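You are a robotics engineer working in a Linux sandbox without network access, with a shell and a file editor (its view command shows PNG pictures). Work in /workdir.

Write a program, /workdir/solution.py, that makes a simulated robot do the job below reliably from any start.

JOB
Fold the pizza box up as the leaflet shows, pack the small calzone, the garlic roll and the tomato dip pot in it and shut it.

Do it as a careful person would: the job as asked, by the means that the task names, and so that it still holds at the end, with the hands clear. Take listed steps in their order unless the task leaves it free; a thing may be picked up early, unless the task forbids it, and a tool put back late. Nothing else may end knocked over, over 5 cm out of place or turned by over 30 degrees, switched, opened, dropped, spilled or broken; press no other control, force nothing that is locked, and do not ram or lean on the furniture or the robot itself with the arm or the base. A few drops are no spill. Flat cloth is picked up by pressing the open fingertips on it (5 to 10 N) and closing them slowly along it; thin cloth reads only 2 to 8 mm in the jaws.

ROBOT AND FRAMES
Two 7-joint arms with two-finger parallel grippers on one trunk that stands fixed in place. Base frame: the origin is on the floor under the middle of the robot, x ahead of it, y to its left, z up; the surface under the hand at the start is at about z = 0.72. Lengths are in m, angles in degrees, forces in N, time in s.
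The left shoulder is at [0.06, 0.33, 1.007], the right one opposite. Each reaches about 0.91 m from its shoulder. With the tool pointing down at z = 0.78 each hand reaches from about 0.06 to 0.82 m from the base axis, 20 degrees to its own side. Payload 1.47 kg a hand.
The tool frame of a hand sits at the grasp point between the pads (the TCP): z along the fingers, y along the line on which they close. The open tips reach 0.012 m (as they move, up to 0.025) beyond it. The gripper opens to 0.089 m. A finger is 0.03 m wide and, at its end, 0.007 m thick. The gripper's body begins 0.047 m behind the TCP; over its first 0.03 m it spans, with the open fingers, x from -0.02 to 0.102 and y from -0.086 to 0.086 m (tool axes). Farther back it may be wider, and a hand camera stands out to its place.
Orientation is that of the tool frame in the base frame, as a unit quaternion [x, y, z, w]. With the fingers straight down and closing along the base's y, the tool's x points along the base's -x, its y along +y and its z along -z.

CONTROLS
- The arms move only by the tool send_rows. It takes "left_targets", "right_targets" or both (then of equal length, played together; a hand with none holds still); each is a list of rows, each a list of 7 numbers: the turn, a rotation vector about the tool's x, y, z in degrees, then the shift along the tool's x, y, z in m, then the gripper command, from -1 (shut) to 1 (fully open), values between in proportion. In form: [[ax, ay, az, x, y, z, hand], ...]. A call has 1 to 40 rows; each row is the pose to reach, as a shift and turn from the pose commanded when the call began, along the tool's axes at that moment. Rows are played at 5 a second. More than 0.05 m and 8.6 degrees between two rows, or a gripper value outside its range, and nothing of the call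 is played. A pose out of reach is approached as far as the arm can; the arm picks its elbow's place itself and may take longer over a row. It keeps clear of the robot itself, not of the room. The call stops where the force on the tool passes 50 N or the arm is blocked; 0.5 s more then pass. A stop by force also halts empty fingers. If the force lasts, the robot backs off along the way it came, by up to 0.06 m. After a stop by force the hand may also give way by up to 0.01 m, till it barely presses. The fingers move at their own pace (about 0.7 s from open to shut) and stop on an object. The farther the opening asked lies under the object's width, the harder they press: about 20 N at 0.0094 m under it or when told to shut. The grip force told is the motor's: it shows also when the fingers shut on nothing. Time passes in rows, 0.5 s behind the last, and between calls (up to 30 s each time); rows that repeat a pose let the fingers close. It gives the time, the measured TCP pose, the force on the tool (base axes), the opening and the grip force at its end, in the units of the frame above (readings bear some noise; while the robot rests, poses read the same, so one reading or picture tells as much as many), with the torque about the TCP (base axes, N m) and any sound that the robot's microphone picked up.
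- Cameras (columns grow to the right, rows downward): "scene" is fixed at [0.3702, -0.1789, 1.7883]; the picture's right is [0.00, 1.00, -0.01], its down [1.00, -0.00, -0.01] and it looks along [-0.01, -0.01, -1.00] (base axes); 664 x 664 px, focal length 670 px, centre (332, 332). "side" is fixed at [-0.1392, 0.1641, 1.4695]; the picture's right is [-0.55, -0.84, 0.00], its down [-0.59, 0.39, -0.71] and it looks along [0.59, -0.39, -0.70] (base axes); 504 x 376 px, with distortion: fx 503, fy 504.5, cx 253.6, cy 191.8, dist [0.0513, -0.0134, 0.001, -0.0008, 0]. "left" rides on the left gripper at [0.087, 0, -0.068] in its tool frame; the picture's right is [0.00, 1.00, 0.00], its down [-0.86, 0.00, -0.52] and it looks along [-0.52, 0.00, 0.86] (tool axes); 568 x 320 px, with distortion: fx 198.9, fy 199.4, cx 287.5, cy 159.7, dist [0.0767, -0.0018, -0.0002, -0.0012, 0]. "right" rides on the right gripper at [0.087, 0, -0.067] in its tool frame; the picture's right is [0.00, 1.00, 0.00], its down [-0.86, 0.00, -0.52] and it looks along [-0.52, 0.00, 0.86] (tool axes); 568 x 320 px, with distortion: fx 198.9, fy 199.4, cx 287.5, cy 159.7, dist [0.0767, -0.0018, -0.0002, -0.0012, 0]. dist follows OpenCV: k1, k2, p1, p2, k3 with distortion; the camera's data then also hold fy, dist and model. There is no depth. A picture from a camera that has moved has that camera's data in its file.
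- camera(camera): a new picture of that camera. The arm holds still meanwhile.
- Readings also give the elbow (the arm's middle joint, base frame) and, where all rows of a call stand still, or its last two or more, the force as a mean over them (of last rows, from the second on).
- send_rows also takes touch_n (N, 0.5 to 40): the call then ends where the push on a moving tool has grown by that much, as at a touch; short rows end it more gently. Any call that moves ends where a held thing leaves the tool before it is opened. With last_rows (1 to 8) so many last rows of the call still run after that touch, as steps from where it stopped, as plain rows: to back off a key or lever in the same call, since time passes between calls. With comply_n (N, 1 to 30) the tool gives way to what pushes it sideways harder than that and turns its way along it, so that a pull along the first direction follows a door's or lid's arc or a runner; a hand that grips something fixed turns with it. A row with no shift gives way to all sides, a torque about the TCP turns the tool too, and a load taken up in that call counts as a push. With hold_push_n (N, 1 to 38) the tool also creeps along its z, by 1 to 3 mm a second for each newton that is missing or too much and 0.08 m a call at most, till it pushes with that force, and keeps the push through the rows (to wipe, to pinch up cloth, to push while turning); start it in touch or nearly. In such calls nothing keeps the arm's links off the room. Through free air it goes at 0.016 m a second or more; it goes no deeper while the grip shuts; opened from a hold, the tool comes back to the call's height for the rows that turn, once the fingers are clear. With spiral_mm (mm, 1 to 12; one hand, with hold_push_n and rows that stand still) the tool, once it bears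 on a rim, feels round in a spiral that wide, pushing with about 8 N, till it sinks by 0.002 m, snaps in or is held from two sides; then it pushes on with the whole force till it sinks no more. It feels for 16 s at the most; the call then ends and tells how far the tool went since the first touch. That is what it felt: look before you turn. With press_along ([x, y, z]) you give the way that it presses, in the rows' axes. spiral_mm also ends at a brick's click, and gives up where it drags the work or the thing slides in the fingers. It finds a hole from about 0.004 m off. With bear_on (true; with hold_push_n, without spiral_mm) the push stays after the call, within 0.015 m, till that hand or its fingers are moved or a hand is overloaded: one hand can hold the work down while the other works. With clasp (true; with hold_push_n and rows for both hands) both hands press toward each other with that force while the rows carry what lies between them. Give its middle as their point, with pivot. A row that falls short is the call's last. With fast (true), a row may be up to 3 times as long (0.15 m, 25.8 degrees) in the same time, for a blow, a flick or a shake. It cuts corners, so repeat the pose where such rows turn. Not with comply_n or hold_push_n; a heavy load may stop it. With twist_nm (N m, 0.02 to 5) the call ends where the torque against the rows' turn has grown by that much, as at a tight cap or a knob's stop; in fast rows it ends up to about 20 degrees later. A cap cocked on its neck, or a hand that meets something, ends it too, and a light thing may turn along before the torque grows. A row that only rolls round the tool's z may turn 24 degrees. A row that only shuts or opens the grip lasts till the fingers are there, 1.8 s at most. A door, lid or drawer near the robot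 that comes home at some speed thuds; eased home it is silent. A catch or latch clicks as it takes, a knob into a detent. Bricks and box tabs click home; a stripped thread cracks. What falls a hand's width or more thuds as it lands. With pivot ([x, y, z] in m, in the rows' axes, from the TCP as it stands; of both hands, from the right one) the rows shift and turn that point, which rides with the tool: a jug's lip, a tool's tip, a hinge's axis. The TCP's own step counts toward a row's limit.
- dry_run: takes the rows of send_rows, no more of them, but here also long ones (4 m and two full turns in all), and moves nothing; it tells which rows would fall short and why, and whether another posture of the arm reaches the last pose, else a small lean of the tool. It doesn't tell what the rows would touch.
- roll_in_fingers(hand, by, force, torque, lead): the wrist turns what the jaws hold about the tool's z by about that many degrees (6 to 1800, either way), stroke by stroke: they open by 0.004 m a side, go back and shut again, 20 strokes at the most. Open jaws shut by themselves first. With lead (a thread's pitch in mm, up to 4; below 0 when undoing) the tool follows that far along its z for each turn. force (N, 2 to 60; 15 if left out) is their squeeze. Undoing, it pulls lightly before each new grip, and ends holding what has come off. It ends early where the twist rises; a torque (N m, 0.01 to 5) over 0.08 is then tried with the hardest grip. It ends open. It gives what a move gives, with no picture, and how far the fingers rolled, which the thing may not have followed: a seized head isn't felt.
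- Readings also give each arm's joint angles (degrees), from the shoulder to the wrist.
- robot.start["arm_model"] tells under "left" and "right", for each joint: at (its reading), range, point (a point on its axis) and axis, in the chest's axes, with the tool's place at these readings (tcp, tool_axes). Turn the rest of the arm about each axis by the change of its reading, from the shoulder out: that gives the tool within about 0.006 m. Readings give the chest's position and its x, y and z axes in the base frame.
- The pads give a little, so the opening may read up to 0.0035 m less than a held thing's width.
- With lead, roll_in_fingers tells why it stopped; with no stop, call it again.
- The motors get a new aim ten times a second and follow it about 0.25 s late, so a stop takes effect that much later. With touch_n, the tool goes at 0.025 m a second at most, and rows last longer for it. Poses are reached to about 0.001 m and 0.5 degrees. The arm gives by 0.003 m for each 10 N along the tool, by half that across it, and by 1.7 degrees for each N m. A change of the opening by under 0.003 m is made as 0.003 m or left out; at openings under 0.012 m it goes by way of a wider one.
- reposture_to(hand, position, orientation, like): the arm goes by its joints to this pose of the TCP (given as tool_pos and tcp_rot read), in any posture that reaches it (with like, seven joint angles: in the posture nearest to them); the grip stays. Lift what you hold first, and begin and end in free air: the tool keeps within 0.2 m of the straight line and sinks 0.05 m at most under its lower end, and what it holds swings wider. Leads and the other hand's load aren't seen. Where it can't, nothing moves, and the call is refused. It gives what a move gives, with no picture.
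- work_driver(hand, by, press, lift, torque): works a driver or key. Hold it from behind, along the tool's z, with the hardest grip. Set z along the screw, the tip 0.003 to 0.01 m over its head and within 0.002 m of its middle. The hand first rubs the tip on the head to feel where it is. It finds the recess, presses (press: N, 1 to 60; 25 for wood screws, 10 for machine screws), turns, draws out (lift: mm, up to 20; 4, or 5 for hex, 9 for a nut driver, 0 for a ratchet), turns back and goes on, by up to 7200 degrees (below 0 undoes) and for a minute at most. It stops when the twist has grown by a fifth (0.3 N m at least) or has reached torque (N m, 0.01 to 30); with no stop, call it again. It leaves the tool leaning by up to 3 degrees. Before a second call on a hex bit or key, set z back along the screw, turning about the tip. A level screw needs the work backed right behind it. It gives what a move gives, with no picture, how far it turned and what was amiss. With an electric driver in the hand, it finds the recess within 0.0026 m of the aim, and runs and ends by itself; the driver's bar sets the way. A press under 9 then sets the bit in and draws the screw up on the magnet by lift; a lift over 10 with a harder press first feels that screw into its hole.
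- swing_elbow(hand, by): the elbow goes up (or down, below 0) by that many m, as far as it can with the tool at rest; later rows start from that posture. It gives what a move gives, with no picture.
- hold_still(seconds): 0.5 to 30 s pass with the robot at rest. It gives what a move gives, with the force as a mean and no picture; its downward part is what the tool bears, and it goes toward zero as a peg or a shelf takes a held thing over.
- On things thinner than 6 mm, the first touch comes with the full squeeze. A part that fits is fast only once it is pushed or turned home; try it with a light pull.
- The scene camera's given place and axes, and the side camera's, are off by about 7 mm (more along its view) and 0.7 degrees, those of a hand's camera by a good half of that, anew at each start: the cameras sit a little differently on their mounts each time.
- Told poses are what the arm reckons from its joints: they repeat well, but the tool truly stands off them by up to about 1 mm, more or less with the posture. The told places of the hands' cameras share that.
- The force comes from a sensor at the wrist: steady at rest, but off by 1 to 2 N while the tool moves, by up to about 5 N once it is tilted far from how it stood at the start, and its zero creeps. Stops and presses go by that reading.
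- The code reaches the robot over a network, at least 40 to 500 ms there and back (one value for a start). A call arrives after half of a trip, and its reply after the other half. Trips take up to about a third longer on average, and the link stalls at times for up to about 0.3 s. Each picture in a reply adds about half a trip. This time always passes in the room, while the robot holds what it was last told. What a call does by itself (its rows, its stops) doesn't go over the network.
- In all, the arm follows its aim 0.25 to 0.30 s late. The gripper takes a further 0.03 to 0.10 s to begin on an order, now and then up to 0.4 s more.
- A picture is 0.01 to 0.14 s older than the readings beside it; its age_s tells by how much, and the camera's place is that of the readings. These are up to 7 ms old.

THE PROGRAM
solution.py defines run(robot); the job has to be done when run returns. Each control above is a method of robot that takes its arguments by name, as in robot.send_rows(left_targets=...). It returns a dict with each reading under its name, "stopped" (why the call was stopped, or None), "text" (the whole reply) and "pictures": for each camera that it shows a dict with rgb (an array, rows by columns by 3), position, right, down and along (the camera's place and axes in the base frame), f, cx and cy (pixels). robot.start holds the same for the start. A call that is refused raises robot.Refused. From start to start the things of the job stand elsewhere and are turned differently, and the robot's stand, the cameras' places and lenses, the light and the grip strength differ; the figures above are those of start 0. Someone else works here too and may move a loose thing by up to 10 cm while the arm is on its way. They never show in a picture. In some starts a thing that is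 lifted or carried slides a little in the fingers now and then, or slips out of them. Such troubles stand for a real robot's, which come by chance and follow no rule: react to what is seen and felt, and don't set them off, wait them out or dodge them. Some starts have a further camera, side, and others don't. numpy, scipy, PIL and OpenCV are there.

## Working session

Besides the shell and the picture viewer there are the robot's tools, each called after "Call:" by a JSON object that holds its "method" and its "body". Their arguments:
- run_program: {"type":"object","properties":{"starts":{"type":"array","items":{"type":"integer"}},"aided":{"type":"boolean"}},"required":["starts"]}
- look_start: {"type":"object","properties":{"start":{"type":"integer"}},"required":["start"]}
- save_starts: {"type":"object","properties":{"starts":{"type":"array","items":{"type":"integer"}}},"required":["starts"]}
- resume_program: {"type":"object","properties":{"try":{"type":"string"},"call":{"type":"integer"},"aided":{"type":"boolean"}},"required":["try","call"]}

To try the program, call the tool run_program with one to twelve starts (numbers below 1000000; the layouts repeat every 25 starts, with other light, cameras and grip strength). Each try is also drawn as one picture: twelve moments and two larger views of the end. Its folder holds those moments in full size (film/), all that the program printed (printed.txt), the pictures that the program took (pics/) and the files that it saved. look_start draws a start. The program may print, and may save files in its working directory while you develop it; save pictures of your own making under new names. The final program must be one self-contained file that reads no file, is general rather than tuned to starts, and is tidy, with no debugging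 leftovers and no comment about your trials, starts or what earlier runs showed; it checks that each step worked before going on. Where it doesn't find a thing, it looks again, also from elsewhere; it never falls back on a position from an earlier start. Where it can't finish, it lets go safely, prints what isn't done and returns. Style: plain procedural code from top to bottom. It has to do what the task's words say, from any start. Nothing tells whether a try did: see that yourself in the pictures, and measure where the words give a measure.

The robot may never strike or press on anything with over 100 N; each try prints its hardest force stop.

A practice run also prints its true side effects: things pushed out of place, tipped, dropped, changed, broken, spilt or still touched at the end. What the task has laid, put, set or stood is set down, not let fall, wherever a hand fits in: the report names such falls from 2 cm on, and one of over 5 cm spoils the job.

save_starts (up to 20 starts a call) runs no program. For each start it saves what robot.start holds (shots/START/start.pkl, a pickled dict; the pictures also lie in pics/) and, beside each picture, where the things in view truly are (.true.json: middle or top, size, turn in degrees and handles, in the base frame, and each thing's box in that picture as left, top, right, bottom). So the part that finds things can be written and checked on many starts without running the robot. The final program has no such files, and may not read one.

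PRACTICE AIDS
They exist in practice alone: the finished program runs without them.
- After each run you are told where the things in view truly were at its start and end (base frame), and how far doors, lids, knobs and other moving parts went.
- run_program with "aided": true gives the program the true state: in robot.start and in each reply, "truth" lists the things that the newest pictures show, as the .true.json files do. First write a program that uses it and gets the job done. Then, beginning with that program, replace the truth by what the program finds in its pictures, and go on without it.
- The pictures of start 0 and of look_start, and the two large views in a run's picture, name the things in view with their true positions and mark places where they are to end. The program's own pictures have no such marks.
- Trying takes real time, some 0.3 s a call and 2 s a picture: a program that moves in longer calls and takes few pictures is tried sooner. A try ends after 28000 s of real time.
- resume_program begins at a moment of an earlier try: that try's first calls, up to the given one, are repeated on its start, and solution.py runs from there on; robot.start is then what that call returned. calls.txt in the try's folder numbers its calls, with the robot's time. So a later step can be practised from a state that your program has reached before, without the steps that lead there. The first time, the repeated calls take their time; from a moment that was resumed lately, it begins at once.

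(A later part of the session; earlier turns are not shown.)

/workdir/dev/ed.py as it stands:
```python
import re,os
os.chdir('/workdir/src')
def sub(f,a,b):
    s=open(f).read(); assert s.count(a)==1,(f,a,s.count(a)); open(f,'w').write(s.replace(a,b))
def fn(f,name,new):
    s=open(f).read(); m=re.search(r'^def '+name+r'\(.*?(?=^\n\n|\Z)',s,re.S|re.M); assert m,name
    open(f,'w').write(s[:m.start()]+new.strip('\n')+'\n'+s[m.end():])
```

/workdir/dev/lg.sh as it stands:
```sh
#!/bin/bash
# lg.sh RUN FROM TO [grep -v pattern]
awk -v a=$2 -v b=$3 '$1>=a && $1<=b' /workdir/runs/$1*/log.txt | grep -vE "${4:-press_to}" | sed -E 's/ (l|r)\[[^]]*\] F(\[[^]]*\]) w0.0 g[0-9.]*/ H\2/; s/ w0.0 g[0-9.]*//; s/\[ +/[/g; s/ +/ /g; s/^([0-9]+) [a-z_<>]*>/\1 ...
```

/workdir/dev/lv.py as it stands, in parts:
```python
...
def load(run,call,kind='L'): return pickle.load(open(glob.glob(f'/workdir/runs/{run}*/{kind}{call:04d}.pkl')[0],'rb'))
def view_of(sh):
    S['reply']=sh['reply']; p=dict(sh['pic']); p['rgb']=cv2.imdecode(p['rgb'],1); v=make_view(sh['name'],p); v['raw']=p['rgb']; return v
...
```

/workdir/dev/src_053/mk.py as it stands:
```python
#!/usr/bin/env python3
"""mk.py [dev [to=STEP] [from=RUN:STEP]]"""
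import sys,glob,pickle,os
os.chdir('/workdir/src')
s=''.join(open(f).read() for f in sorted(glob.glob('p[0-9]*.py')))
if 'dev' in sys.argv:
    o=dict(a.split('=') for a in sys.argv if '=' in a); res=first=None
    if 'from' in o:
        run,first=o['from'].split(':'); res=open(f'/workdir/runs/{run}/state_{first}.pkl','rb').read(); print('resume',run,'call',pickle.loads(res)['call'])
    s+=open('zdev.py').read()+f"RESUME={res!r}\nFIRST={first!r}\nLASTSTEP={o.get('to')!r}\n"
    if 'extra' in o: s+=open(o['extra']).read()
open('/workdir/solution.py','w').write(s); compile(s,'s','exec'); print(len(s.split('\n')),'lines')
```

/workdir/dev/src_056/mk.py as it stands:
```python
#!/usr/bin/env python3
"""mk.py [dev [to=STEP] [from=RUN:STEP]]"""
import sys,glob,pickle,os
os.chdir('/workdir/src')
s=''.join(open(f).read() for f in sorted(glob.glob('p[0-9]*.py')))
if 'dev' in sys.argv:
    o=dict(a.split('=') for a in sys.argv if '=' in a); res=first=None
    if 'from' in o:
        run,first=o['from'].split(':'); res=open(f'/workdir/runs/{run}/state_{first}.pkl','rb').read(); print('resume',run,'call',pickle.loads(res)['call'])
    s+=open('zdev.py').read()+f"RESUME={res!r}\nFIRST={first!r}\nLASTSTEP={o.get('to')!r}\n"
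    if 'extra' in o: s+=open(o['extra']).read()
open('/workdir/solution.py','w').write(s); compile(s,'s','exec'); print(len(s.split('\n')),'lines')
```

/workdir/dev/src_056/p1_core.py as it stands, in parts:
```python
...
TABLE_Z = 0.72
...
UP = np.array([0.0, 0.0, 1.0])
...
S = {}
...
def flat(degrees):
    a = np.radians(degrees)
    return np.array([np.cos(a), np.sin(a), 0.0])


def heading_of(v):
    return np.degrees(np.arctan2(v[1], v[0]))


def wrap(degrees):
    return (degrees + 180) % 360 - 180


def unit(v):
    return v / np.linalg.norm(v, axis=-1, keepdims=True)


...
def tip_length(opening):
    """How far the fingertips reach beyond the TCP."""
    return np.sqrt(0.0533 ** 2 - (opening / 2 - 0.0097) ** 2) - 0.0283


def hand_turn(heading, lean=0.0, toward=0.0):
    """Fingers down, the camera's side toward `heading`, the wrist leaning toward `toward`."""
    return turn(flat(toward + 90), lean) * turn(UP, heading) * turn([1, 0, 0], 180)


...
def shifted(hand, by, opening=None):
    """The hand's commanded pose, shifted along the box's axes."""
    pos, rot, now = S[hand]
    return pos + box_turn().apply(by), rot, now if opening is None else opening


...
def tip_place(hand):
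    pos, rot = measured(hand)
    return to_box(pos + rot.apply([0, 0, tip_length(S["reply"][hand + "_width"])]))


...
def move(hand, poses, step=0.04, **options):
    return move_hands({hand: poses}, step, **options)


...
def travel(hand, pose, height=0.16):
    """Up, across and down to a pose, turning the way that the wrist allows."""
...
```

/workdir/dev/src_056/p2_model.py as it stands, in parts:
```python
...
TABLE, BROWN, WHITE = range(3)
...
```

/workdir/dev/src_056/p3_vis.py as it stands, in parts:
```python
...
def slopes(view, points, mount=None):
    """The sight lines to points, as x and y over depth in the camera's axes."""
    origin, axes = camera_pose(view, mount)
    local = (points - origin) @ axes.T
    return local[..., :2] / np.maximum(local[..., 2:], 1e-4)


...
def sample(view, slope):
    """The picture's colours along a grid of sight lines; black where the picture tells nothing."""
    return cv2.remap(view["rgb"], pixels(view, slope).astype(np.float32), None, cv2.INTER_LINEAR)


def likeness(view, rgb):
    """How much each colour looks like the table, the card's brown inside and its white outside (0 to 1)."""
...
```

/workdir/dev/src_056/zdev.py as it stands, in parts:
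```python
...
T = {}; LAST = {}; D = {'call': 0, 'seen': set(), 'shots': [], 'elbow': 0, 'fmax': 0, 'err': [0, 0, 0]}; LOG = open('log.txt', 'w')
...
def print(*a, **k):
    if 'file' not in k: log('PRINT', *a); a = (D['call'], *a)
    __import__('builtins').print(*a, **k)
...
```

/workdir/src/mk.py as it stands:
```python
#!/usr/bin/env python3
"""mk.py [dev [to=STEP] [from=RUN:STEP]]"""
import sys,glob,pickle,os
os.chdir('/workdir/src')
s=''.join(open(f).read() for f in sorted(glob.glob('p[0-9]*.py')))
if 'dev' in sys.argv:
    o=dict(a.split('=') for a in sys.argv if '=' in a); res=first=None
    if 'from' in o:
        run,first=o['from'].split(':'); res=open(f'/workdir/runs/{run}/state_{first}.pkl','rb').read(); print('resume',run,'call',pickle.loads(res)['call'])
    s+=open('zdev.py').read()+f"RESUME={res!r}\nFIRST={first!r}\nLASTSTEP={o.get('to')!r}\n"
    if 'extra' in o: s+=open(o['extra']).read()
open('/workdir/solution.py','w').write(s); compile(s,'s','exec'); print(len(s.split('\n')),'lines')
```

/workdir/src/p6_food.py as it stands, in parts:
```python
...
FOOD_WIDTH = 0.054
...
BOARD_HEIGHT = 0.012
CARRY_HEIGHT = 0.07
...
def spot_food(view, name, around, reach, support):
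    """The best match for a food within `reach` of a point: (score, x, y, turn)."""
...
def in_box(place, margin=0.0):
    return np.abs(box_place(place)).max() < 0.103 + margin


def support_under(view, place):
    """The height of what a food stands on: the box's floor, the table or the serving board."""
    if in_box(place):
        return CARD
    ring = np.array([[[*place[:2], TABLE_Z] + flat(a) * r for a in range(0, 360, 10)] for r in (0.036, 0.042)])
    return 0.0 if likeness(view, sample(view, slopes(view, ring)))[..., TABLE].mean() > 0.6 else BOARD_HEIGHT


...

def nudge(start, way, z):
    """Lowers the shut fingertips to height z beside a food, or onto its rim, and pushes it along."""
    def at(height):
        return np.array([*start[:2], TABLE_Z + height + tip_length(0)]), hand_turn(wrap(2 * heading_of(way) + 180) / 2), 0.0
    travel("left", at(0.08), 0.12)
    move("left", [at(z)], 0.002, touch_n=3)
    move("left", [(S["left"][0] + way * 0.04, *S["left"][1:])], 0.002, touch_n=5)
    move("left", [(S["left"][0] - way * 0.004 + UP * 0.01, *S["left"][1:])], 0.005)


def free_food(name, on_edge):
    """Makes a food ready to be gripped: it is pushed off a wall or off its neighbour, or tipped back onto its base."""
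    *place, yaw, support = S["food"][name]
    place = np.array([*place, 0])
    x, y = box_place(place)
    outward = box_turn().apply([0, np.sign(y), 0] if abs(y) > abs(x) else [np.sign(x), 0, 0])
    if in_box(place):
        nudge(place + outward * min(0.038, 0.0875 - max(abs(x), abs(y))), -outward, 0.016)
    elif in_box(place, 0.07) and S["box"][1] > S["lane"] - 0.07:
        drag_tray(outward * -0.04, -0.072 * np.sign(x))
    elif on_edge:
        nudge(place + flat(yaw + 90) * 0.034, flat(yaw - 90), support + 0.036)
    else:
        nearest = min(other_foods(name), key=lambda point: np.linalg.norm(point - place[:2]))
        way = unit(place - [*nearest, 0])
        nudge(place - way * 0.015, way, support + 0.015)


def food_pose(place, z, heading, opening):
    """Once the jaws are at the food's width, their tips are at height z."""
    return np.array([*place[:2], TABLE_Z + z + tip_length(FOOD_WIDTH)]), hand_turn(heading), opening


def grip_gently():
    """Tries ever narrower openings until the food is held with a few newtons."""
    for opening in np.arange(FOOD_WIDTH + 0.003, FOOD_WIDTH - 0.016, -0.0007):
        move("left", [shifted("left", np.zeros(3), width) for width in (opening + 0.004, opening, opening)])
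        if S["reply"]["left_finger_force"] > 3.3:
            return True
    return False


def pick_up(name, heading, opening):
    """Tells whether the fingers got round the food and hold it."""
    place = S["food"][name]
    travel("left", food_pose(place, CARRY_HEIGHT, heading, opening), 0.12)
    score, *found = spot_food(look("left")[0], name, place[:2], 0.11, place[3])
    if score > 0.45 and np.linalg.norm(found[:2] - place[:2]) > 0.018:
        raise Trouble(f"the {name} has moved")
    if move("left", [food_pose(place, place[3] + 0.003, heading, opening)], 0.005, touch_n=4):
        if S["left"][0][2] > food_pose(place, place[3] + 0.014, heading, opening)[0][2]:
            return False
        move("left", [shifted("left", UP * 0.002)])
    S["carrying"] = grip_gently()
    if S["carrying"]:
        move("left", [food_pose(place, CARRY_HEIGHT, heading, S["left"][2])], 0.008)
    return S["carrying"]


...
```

```bash
cd /workdir; W=150 dev/lg.sh 057 575 960 "grip_gently|rise|travel|pinch_front|LOCATE" | head -120
```

```text
585 pick_up l*[88.7 197.7 57.9] F[0.3 0.8 0.2] w50.5 
585 ! stopped in row 6 (left hand): the held thing left the tool; the commanded pose is now the measured one
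585 PRINT Starting the step again: a move was cut short: stopped in row 6 (left hand): the held thing left the tool; the commanded pose is now the mea
586 release_food l*[88.6 197.7 61. ] F[0.3 0.8 0.2] w66.4 
589 SPOT calzone 0.92 [0.529 0.097 188. ] 0.012 err[4. -1.] z0.028 yaw-84.0 tilt0
591 SPOT calzone 0.91 [0.529 0.097 188. ] 0.012 err[4. -1.] z0.028 yaw-84.0 tilt0
591 SPOT calzone 0.91 [0.529 0.097 188. ] 0.012 err[4. -1.] z0.028 yaw-84.0 tilt0
596 SPOT calzone 0.88 [0.531 0.097 184. ] 0.012 err[6. -1.] z0.028 yaw-84.0 tilt0
597 pick_up l*[91. 199.6 24.4] F[0.5 0.8 0.3] w88.8 
609 pick_up l*[91.4 200.1 69.2] F[0.5 0.7 -0.5] w52.1 g4.4 
613 carry_to l*[-0.6 125.4 69.3] F[0.3 0.8 -0.7] w52.1 g3.9 
614 carry_to l*[0.2 125.2 71.2] F[0.2 0.8 0.3] w62.4 
616 PRINT Starting the step again: drop calzone 0.125 -> [-2. 127. 28.] yaw -91.0 tilt 76
617 release_food l*[-0.5 124.5 180.6] F[0.4 0.8 0.2] w66.4 
619 SPOT calzone 0.77 [0.439 0.025 12. ] 0.012 err[4. 1.] z0.028 yaw-91.0 tilt76
621 SPOT calzone 0.68 [0.435 0.023 12. ] 0.012 err[-0. -1.] z0.028 yaw-91.0 tilt76
621 SPOT calzone 0.68 [0.435 0.023 12. ] 0.012 err[-0. -1.] z0.028 yaw-91.0 tilt76
624 PRINT free calzone False [-0.002 0.13 ] 76
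631 drag_tray l*[71.2 62.2 33.4] F[0.2 1.1 0.1] w9.7 g20.2 
632 drag_tray l*[71.3 102.3 33.1] F[0.6 1. 0.3] w29.7 
635 SPOT calzone 0.74 [0.437 0.023 4. ] 0.012 err[2. 1.] z0.029 yaw-91.0 tilt72
637 SPOT calzone 0.73 [0.439 0.021 4. ] 0.012 err[4. -1.] z0.029 yaw-91.0 tilt72
637 SPOT calzone 0.73 [0.439 0.021 4. ] 0.012 err[4. -1.] z0.029 yaw-91.0 tilt72
642 SPOT calzone 0.76 [0.437 0.021 12. ] 0.012 err[2. -1.] z0.029 yaw-91.0 tilt72
643 pick_up l*[1.2 168.6 18.3] F[0.4 1. 0.4] w68.3 
672 release_food l*[1.2 168.7 17.8] F[0.4 0.8 0. ] w65.6 
675 SPOT calzone 0.74 [0.437 0.021 4. ] 0.012 err[2. -1.] z0.029 yaw-91.0 tilt72
677 SPOT calzone 0.73 [0.439 0.021 4. ] 0.012 err[4. -1.] z0.029 yaw-91.0 tilt72
677 SPOT calzone 0.73 [0.439 0.021 4. ] 0.012 err[4. -1.] z0.029 yaw-91.0 tilt72
680 PRINT free calzone True [0.001 0.169] 72
687 drag_tray l*[-71.9 63.3 32.9] F[0.5 0.8 -0.2] w9.7 g20.0 
688 drag_tray l*[-72. 103.3 32.9] F[0.4 0.7 -0.1] w29.7 top=86
691 SPOT calzone 0.74 [0.437 0.021 4. ] 0.012 err[2. -1.] z0.029 yaw-91.0 tilt72
693 SPOT calzone 0.73 [0.439 0.021 4. ] 0.012 err[4. -1.] z0.029 yaw-91.0 tilt72
693 SPOT calzone 0.73 [0.439 0.021 4. ] 0.012 err[4. -1.] z0.029 yaw-91.0 tilt72
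698 SPOT calzone 0.76 [0.437 0.021 12. ] 0.012 err[2. -1.] z0.029 yaw-91.0 tilt72
699 pick_up l*[1.9 209.2 17.5] F[0.4 0.6 0.2] w68.3 
728 release_food l*[1.8 209.1 17.2] F[0.4 0.8 0.3] w66.4 
731 SPOT calzone 0.74 [0.437 0.021 4. ] 0.012 err[2. 0.] z0.029 yaw-91.0 tilt72
733 SPOT calzone 0.73 [0.439 0.021 4. ] 0.012 err[4. 0.] z0.029 yaw-91.0 tilt72
733 SPOT calzone 0.73 [0.439 0.021 4. ] 0.012 err[4. 0.] z0.029 yaw-91.0 tilt72
736 PRINT free calzone True [0.002 0.209] 72
738 nudge l*[-1. 243.1 48. ] F[0.4 0.8 0.1] 
739 nudge l*[2.8 203.3 48.7] F[0.1 0.9 1. ] 
740 nudge l*[1.4 207.5 58.2] F[0.1 0.8 -0.1] 
743 SPOT calzone 0.74 [0.437 0.021 4. ] 0.012 err[2. 0.] z0.029 yaw-91.0 tilt72
745 SPOT calzone 0.73 [0.439 0.021 4. ] 0.012 err[4. 0.] z0.029 yaw-91.0 tilt72
745 SPOT calzone 0.73 [0.439 0.021 4. ] 0.012 err[4. 0.] z0.029 yaw-91.0 tilt72
750 SPOT calzone 0.76 [0.437 0.021 12. ] 0.012 err[2. 0.] z0.029 yaw-91.0 tilt72
751 pick_up l*[0.6 209.1 17.8] F[0.1 0.8 0.3] w67.5 
780 release_food l*[0.6 209.2 17.7] F[0.2 0.8 0.1] w66.4 
783 SPOT calzone 0.68 [0.437 0.023 4. ] 0.012 err[2. -1.] z0.028 yaw-93.0 tilt78
785 SPOT calzone 0.68 [0.435 0.023 12. ] 0.012 err[-0. -1.] z0.028 yaw-93.0 tilt78
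785 SPOT calzone 0.68 [0.435 0.023 12. ] 0.012 err[-0. -1.] z0.028 yaw-93.0 tilt78
788 PRINT free calzone False [-0.003 0.211] 78
790 nudge l*[-8.8 225.3 39.2] F[0.1 1.2 -0.3] 
791 nudge l*[1.6 204.3 39.8] F[-0. 1. 0.] 
792 nudge l*[-0.7 208.1 49.3] F[0.2 0.9 0.2] 
795 SPOT calzone 0.76 [0.447 -0.003 12. ] 0.012 err[-2. -2.] z0.029 yaw-89.0 tilt72
797 SPOT calzone 0.73 [0.449 -0.003 12. ] 0.012 err[-0. -2.] z0.029 yaw-89.0 tilt72
797 SPOT calzone 0.73 [0.449 -0.003 12. ] 0.012 err[-0. -2.] z0.029 yaw-89.0 tilt72
802 SPOT calzone 0.78 [0.453 -0.003 12. ] 0.012 err[4. -2.] z0.029 yaw-89.0 tilt72
803 pick_up l*[10.7 185.9 24.4] F[0.3 0.9 -0.1] w88.8 
832 release_food l*[10.6 186.1 16.9] F[0.2 0.7 -0.1] w65.9 
835 SPOT calzone 0.67 [0.449 0.011 12. ] 0.012 err[2. -3.] z0.021 yaw102.0 tilt113
837 SPOT calzone 0.63 [0.449 0.013 12. ] 0.012 err[2. -1.] z0.021 yaw102.0 tilt113
837 SPOT calzone 0.63 [0.449 0.013 12. ] 0.012 err[2. -1.] z0.021 yaw102.0 tilt113
842 SPOT calzone 0.59 [0.451 0.017 12. ] 0.012 err[4. 3.] z0.021 yaw102.0 tilt113
843 pick_up l*[10.6 202. 24.9] F[0.2 1. 0.2] w88.8 
872 release_food l*[10.6 202. 17.7] F[0.2 0.8 0.2] w66.4 
875 SPOT calzone 0.65 [0.449 0.013 12. ] 0.012 err[2. -2.] z0.021 yaw103.0 tilt113
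877 SPOT calzone 0.62 [0.449 0.015 12. ] 0.012 err[2. 0.] z0.021 yaw103.0 tilt113
877 SPOT calzone 0.62 [0.449 0.015 12. ] 0.012 err[2. 0.] z0.021 yaw103.0 tilt113
880 PRINT free calzone True [0.012 0.203] 113
882 nudge l*[3.1 236.7 47.5] F[0.2 0.6 -0.1] 
883 nudge l*[11.5 197.9 47.4] F[0.1 0.7 0.1] 
884 nudge l*[11.2 201.1 57.4] F[0.1 0.7 0.1] 
887 SPOT calzone 0.63 [0.449 -0.001 24. ] 0.012 err[1. -2.] z0.021 yaw111.0 tilt113
889 SPOT calzone 0.64 [0.449 -0.003 24. ] 0.012 err[1. -4.] z0.021 yaw111.0 tilt113
889 SPOT calzone 0.70 [0.447 0.001 20. ] 0.0 err[-1. 0.] z0.021 yaw111.0 tilt113
894 SPOT calzone 0.66 [0.445 0.003 16. ] 0.0 err[-3. 2.] z0.021 yaw111.0 tilt113
895 pick_up l*[8.7 190.7 12.4] F[0.2 0.7 0.2] w88.3 
897 pick_up l*[9. 189.7 70.7] F[0.2 0.7 -0.1] w56.7 
901 carry_to l*[-0.7 100.4 70.5] F[0.4 0.8 0.1] w56.7 
902 carry_to l*[-0.6 100.5 71.6] F[0.4 0.9 0.3] w62.1 
904 PRINT Starting the step again: drop calzone 0.1 -> [12. 188. 21.] yaw 111.0 tilt 113
905 release_food l*[-0.2 100.5 180.3] F[0.1 0.9 0.3] w65.9 
907 SPOT calzone 0.65 [0.449 -0.003 24. ] 0.012 err[1. -4.] z0.021 yaw111.0 tilt113
909 SPOT calzone 0.65 [0.449 -0.003 24. ] 0.012 err[1. -4.] z0.021 yaw111.0 tilt113
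909 SPOT calzone 0.65 [0.449 -0.003 24. ] 0.012 err[1. -4.] z0.021 yaw111.0 tilt113
914 SPOT calzone 0.58 [0.455 0.005 12. ] 0.012 err[7. 4.] z0.021 yaw111.0 tilt113
915 pick_up l*[12.2 186.2 25.6] F[0.4 0.4 1.6] w88.8 g0.8 
944 release_food l*[11.9 185.7 17.8] F[0.4 0.9 0. ] w65.6 
947 SPOT calzone 0.65 [0.449 -0.003 24. ] 0.012 err[-0. -3.] z0.021 yaw111.0 tilt113
949 SPOT calzone 0.64 [0.449 -0.003 24. ] 0.012 err[-0. -3.] z0.021 yaw111.0 tilt113
949 SPOT calzone 0.64 [0.449 -0.003 24. ] 0.012 err[-0. -3.] z0.021 yaw111.0 tilt113
952 PRINT free calzone True [0.011 0.186] 113
954 nudge l*[-2.4 216.8 47.6] F[0.5 0.7 0.2] 
955 nudge l*[8. 192.8 47. ] F[0.3 1. 0.2] 
956 nudge l*[6.9 195.9 57.6] F[0.4 0.8 0. ] 
959 SPOT calzone 0.66 [0.451 -0.005 24. ] 0.012 err[1. -3.] z0.021 yaw113.0 tilt113
```

View /workdir/runs/057_start0/film.png

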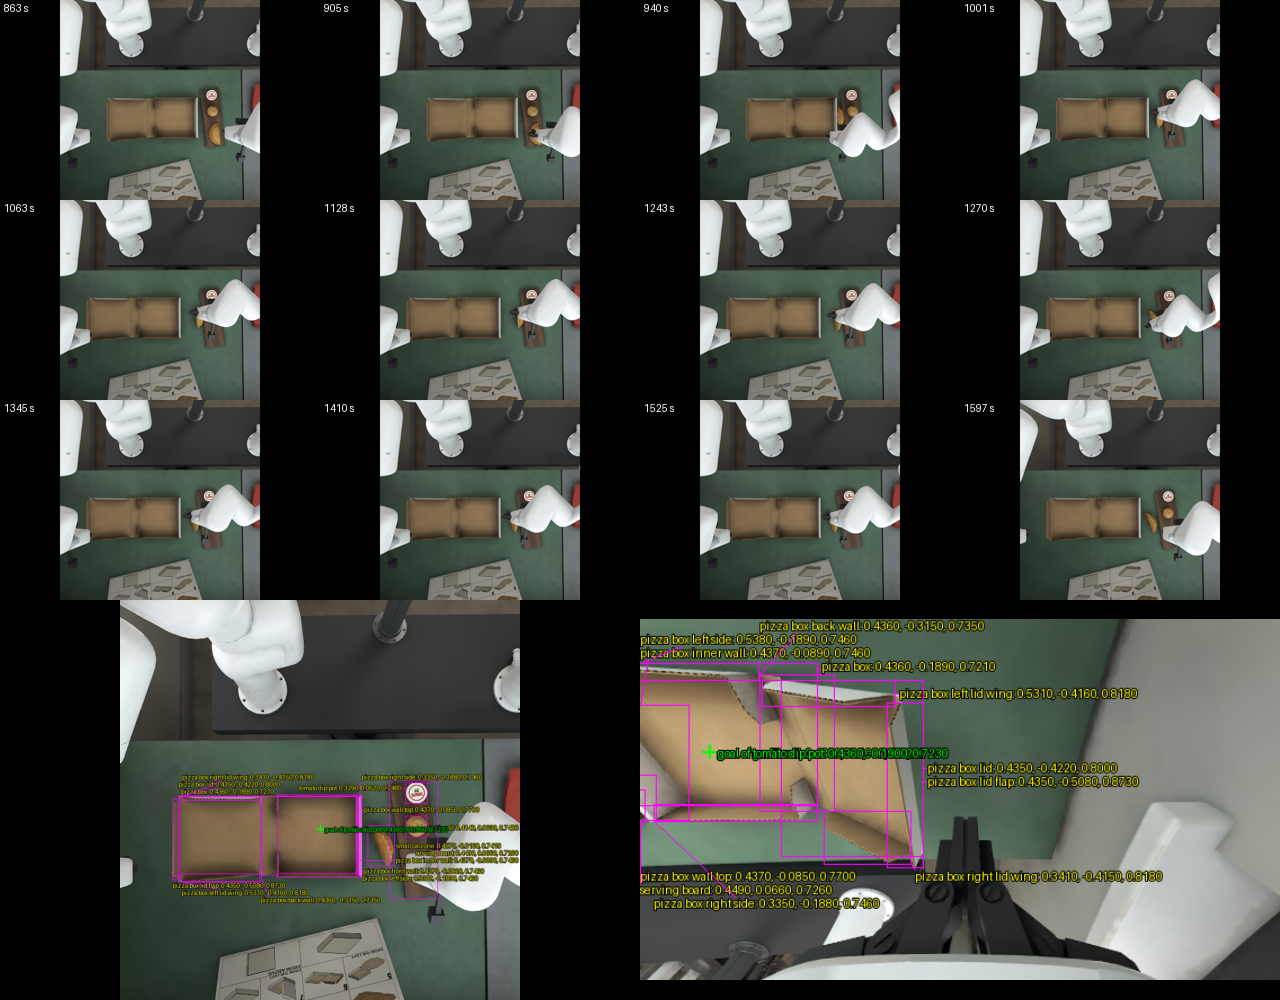

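```bash
cd /workdir; cat dev/lv.py | head -40; ls runs/057_start0/pics | sed -n 1,400p | tr '\n' ' ' | cut -c1-600; python3 - <<'E'
import pickle,glob
for f in sorted(glob.glob('/workdir/runs/057_start0/F*.pkl')):
    d=pickle.load(open(f,'rb')); T=d['T']
    if int(f[-8:-4]) in (591,621,637,693,745,785,797,837,889,949): print(f[-8:-4],T['serving board']['centre'],T['small calzone'])
E
```

```text
"""helpers: exec(open('dev/lv.py').read()); rec=load(run,call); vs=views(rec); sheet(vs)"""
import glob,pickle,sys
exec(''.join(open(f).read() for f in sorted(glob.glob('/workdir/src/p[0-9]*.py'))))
np.set_printoptions(precision=4,suppress=True,linewidth=200)
def load(run,call,kind='L'): return pickle.load(open(glob.glob(f'/workdir/runs/{run}*/{kind}{call:04d}.pkl')[0],'rb'))
def view_of(sh):
    S['reply']=sh['reply']; p=dict(sh['pic']); p['rgb']=cv2.imdecode(p['rgb'],1); v=make_view(sh['name'],p); v['raw']=p['rgb']; return v
def views(rec,which='before',first=0,n=3):
    S.clear(); S.update(pickle.loads(pickle.dumps(rec[which]))); return [view_of(s) for s in rec['shots'][first:first+n]]
def draw(v,span=3,raw=False):
    im=(v['raw']*.45+v['rgb']*.55).astype(np.uint8); im=cv2.resize(im,None,fx=2,fy=2)
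    if raw: return im
    fr=panel_frames(S['box'],S['folds']); ch,t,n,c=match_edges(v,fr,span)
    al=pixels(v,slopes(v,edge_points(fr,np.arange(len(EDGES[0])))))
    for p in al[::2]: cv2.circle(im,tuple(((p+.25)*2).astype(int)),1,(0,0,255),-1)
    for p in pixels(v,t): cv2.circle(im,tuple(((p+.25)*2).astype(int)),1,(255,255,0),-1)
    cv2.putText(im,f"{v['camera']} {len(ch)}/{c}",(5,25),0,.9,(255,0,255),2); return im
def sheet(vs,out='/workdir/dev/b.png',**k):
    ims=[draw(v,**k) for v in vs]; sc=[i for i,v in zip(ims,vs) if v['camera']=='scene']; hs=[cv2.resize(i,(710,400),interpolation=cv2.INTER_AREA) for i,v in zip(ims,vs) if v['camera']!='scene']
    cols=[]
    if sc:
        v=[v for v in vs if v['camera']=='scene'][0]; c=(pixels(v,slopes(v,to_base([0,-.08,0])))*2).astype(int); x0=np.clip(c[0]-330,0,1328-660); y0=np.clip(c[1]-400,0,1328-800); cols.append(sc[0][y0:y0+800,x0:x0+660])
    hs+= [np.zeros((400,710,3),np.uint8)]*(len(hs)%2); cols+=[np.vstack(hs[i:i+2]) for i in range(0,len(hs),2)]
    cv2.imwrite(out,np.hstack(cols)[...,::-1])
if __name__=='__main__' and len(sys.argv)>2 and sys.argv[0].endswith('lv.py'):
    rec=load(sys.argv[1],int(sys.argv[2])); vs=views(rec,sys.argv[3] if len(sys.argv)>3 else 'after'); print({k:round(float(a)) for k,a in S['folds'].items()},S['box']); sheet(vs)
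1002_left.json 1002_left.png 1004_left.json 1004_left.png 1005_scene.json 1005_scene.png 1006_left.json 1006_left.png 1007_right.json 1007_right.png 1014_left.json 1014_left.png 1016_left.json 1016_left.png 1017_scene.json 1017_scene.png 1018_left.json 1018_left.png 1019_right.json 1019_right.png 1021_left.json 1021_left.png 1054_left.json 1054_left.png 1056_left.json 1056_left.png 1057_scene.json 1057_scene.png 1058_left.json 1058_left.png 1059_right.json 1059_right.png 1066_left.json 1066_left.png 1068_left.json 1068_left.png 1069_scene.json 1069_scene.png 1070_left.json 1070_left.png 1071_r
0591 [0.44, 0.089, 0.726] {'name': 'small calzone', 'centre': [0.525, 0.098, 0.748], 'size': [0.054, 0.116, 0.032], 'yaw': -84.0, 'tilt': 0, 'foot_top_z': [0.732, 0.764]}
0621 [0.44, 0.089, 0.726] {'name': 'small calzone', 'centre': [0.435, 0.024, 0.748], 'size': [0.054, 0.116, 0.032], 'yaw': -91.0, 'tilt': 76, 'foot_top_z': [0.718, 0.779]}
0637 [0.44, 0.089, 0.726] {'name': 'small calzone', 'centre': [0.435, 0.022, 0.749], 'size': [0.054, 0.116, 0.032], 'yaw': -91.0, 'tilt': 72, 'foot_top_z': [0.717, 0.78]}
0693 [0.44, 0.089, 0.726] {'name': 'small calzone', 'centre': [0.435, 0.022, 0.749], 'size': [0.054, 0.116, 0.032], 'yaw': -91.0, 'tilt': 72, 'foot_top_z': [0.717, 0.78]}
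0745 [0.44, 0.089, 0.726] {'name': 'small calzone', 'centre': [0.435, 0.021, 0.749], 'size': [0.054, 0.116, 0.032], 'yaw': -91.0, 'tilt': 72, 'foot_top_z': [0.717, 0.78]}
0785 [0.44, 0.089, 0.726] {'name': 'small calzone', 'centre': [0.435, 0.024, 0.748], 'size': [0.054, 0.116, 0.032], 'yaw': -93.0, 'tilt': 78, 'foot_top_z': [0.718, 0.779]}
0797 [0.44, 0.089, 0.726] {'name': 'small calzone', 'centre': [0.449, -0.001, 0.749], 'size': [0.054, 0.116, 0.032], 'yaw': -89.0, 'tilt': 72, 'foot_top_z': [0.717, 0.78]}
0837 [0.44, 0.089, 0.726] {'name': 'small calzone', 'centre': [0.447, 0.014, 0.741], 'size': [0.054, 0.116, 0.032], 'yaw': 102.0, 'tilt': 113, 'foot_top_z': [0.709, 0.773]}
0889 [0.44, 0.089, 0.726] {'name': 'small calzone', 'centre': [0.448, 0.001, 0.741], 'size': [0.054, 0.116, 0.032], 'yaw': 111.0, 'tilt': 113, 'foot_top_z': [0.709, 0.773]}
0949 [0.447, 0.071, 0.726] {'name': 'small calzone', 'centre': [0.449, 0.0, 0.741], 'size': [0.054, 0.116, 0.032], 'yaw': 111.0, 'tilt': 113, 'foot_top_z': [0.709, 0.773]}
```

```bash
cd /workdir; python3 - <<'E'
import cv2,glob,numpy as np
fs=[glob.glob(f'/workdir/runs/057_start0/pics/{n:03d}_left.png') for n in (596,637,642,797,842,894)]
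ims=[cv2.resize(cv2.imread(f[0])[40:300,144:424],None,fx=1.6,fy=1.6) for f in fs if f]
print(len(ims))
cv2.imwrite('dev/b.png',np.vstack([np.hstack(ims[:3]),np.hstack(ims[3:6])]))
E
```

```text
2Traceback (most recent call last):
  File "<stdin>", line 5, in <module>
    return _nx.concatenate(arrs, 1, dtype=dtype, casting=casting)
           ~~~~~~~~~~~~~~~^^^^^^^^^^^^^^^^^^^^^^^^^^^^^^^^^^^^^^^
ValueError: need at least one array to concatenate
```

View /workdir/dev/b.png

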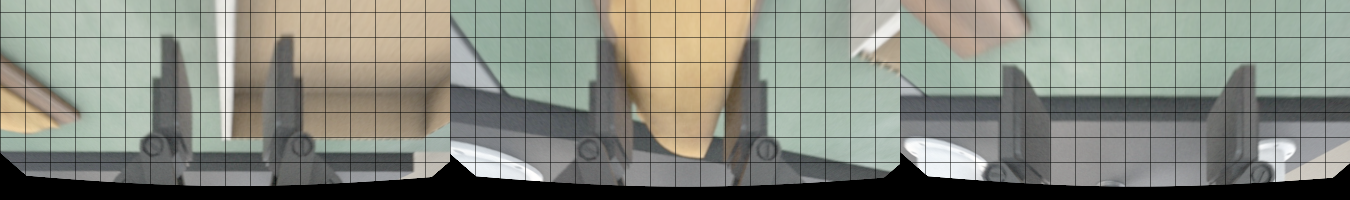

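```bash
cd /workdir; python3 - <<'E'
import cv2,glob,pickle,numpy as np
ims=[]
for n in (596,637,642,797,842,894):
    d=pickle.load(open(f'/workdir/runs/057_start0/F{n:04d}.pkl','rb')); im=cv2.imdecode(d['shot']['pic']['rgb'],1)[...,::-1]
    ims.append(cv2.resize(im[60:320,144:424],None,fx=1.6,fy=1.6))
cv2.imwrite('dev/b.png',np.vstack([np.hstack(ims[:3]),np.hstack(ims[3:6])]))
E
```

```text
(no output)
```

View /workdir/dev/b.png

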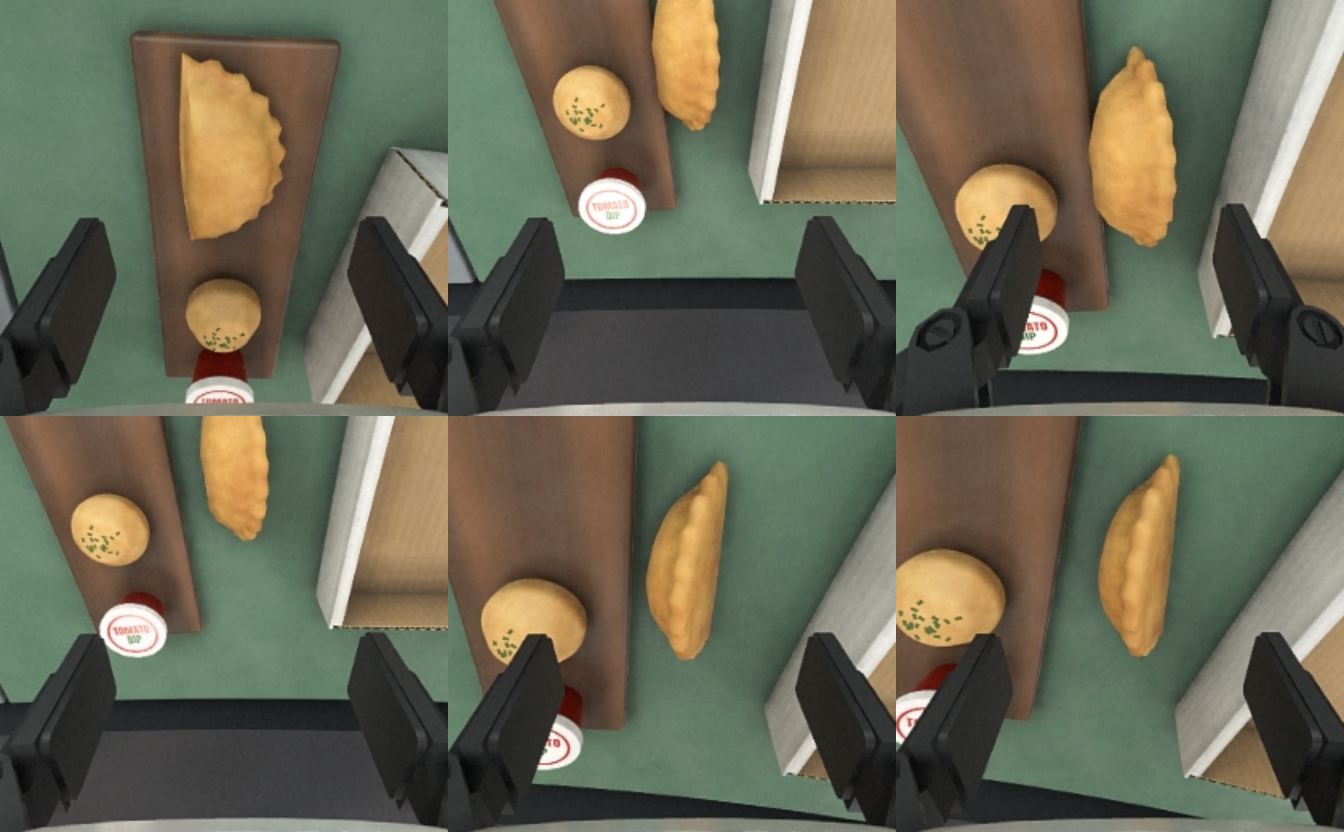

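```bash
cd /workdir; python3 - <<'E'
exec(open('/workdir/dev/ed.py').read())
f='p6_food.py'
fn(f,'nudge','''def nudge(start, stroke, z):
    """Lowers the shut fingertips to height z beside a food, or onto its rim, and pushes it along."""
    heading = wrap(2 * heading_of(stroke) + 180) / 2
    travel("left", food_pose(start, 0.08, heading, 0.0), 0.12)
    if move("left", [food_pose(start, z, heading, 0.0)], 0.002, touch_n=2):
        z = tip_place("left")[2]
    move("left", [food_pose(start + stroke, z, heading, 0.0)], 0.002, touch_n=5)
    move("left", [(S["left"][0] - unit(stroke) * 0.004 + UP * 0.01, *S["left"][1:])], 0.005)
''')
sub(f,"-outward, 0.016)","outward * -0.04, 0.016)")
sub(f,"nudge(place + flat(yaw + 90) * 0.034, flat(yaw - 90), support + 0.036)","nudge(place + flat(yaw + 90) * 0.04, flat(yaw - 90) * 0.08, support + 0.044)")
sub(f,"nudge(place - way * 0.015, way, support + 0.015)","nudge(place - way * 0.02, way * 0.035, support + 0.015)")
s=open(f).read()
old=s[s.index('def food_pose'):s.index('def grip_gently')]
s=s.replace(old,'').replace('def nudge','''def food_pose(place, z, heading, opening):
    """The upright left hand, its fingertips at height z."""
    return np.array([*place[:2], TABLE_Z + z + tip_length(opening)]), hand_turn(heading), opening


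def nudge''')
open(f,'w').write(s)
sub(f,'''    if move("left", [food_pose(place, place[3] + 0.003, heading, opening)], 0.005, touch_n=4):
        if S["left"][0][2] > food_pose(place, place[3] + 0.014, heading, opening)[0][2]:
            return False
        move("left", [shifted("left", UP * 0.002)])
''','''    z = place[3] + 0.003
    move("left", [food_pose(place, z + 0.04, heading, opening)], 0.01)
    if move("left", [food_pose(place, z, heading, opening)], 0.003, touch_n=3):
        z = tip_place("left")[2] + 0.003
    if z > place[3] + 0.018:
        return False
    move("left", [food_pose(place, z, heading, FOOD_WIDTH)[:2] + (opening,)] * 2)
''')
sub(f,'''    travel("left", food_pose(place, CARRY_HEIGHT, heading, opening), 0.12)
    score''','''    travel("left", food_pose(place, CARRY_HEIGHT + 0.01, heading, opening), 0.12)
    score''')
sub(f,'''    move("left", [food_pose(place, z + 0.04, heading, opening)], 0.01)
''','')
sub(f,'''[food_pose(place, z, heading, opening)], 0.003, touch_n=3)''','''[food_pose(place, z, heading, opening)], 0.004, touch_n=3)''')
sub(f,'''    ring = np.array([[[*place[:2], TABLE_Z] + flat(a) * r for a in range(0, 360, 10)] for r in (0.036, 0.042)])
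    return 0.0 if likeness(view, sample(view, slopes(view, ring)))[..., TABLE].mean() > 0.6 else BOARD_HEIGHT''','''    ring = np.array([[[*place[:2], TABLE_Z] + flat(a) * r for a in range(0, 360, 10)] for r in (0.03, 0.035)])
    return 0.0 if likeness(view, sample(view, slopes(view, ring)))[..., TABLE].mean() > 0.28 else BOARD_HEIGHT''')
E
cat > dev/sup.py <<'E'
exec(open('/workdir/dev/lv.py').read())
import collections
res=collections.defaultdict(list)
for f in sorted(glob.glob('/workdir/runs/05[24-7]*/F*.pkl')):
    d=pickle.load(open(f,'rb'))
    if d['reach']>0.15: continue
    S.clear(); S.update(d['S']); v=view_of(d['shot'])
    if v['origin'][2]<TABLE_Z+.2: continue
    r=spot_food(v,d['name'],d['around'],d['reach'],BOARD_HEIGHT); place=r[1:3]
    if in_box(place): continue
    t=d['T'][{'calzone': 'small calzone', 'dip pot': 'tomato dip pot'}.get(d['name'], d['name'])]
    ring = np.array([[[*place[:2], TABLE_Z] + flat(a) * r for a in range(0, 360, 10)] for r in (0.03, 0.035)])
    res[(d['name'],round(t['centre'][2]-.72,3),t.get('tilt'))].append(round(float(likeness(v, sample(v, slopes(v, ring)))[..., TABLE].mean()),2))
for k,v in res.items(): print(k,sorted(set(v)))
E
python3 dev/sup.py
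```

```text
('calzone', 0.028, 0) [0.0]
('garlic roll', 0.028, 0) [0.0]
('dip pot', 0.028, 0) [0.0, 0.01, 0.02, 0.06, 0.07]
('calzone', 0.023, 18) [0.04, 0.05, 0.06]
('calzone', 0.028, 77) [0.0, 0.15, 0.17]
('calzone', 0.029, 72) [0.12, 0.14, 0.15, 0.44]
('calzone', 0.016, 0) [0.27]
('calzone', 0.014, 173) [0.14]
('calzone', 0.028, 76) [0.0]
('calzone', 0.028, 78) [0.18]
('calzone', 0.021, 113) [0.28, 0.29, 0.3, 0.31, 0.32, 0.34, 0.42, 0.43, 0.46, 0.53, 0.54]
```

```bash
cd /workdir/src; sed -i 's/TABLE\].mean() > 0.28 else/TABLE].mean() > 0.1 else/' p6_food.py; ./mk.py dev
```

```text
1550 lines
```

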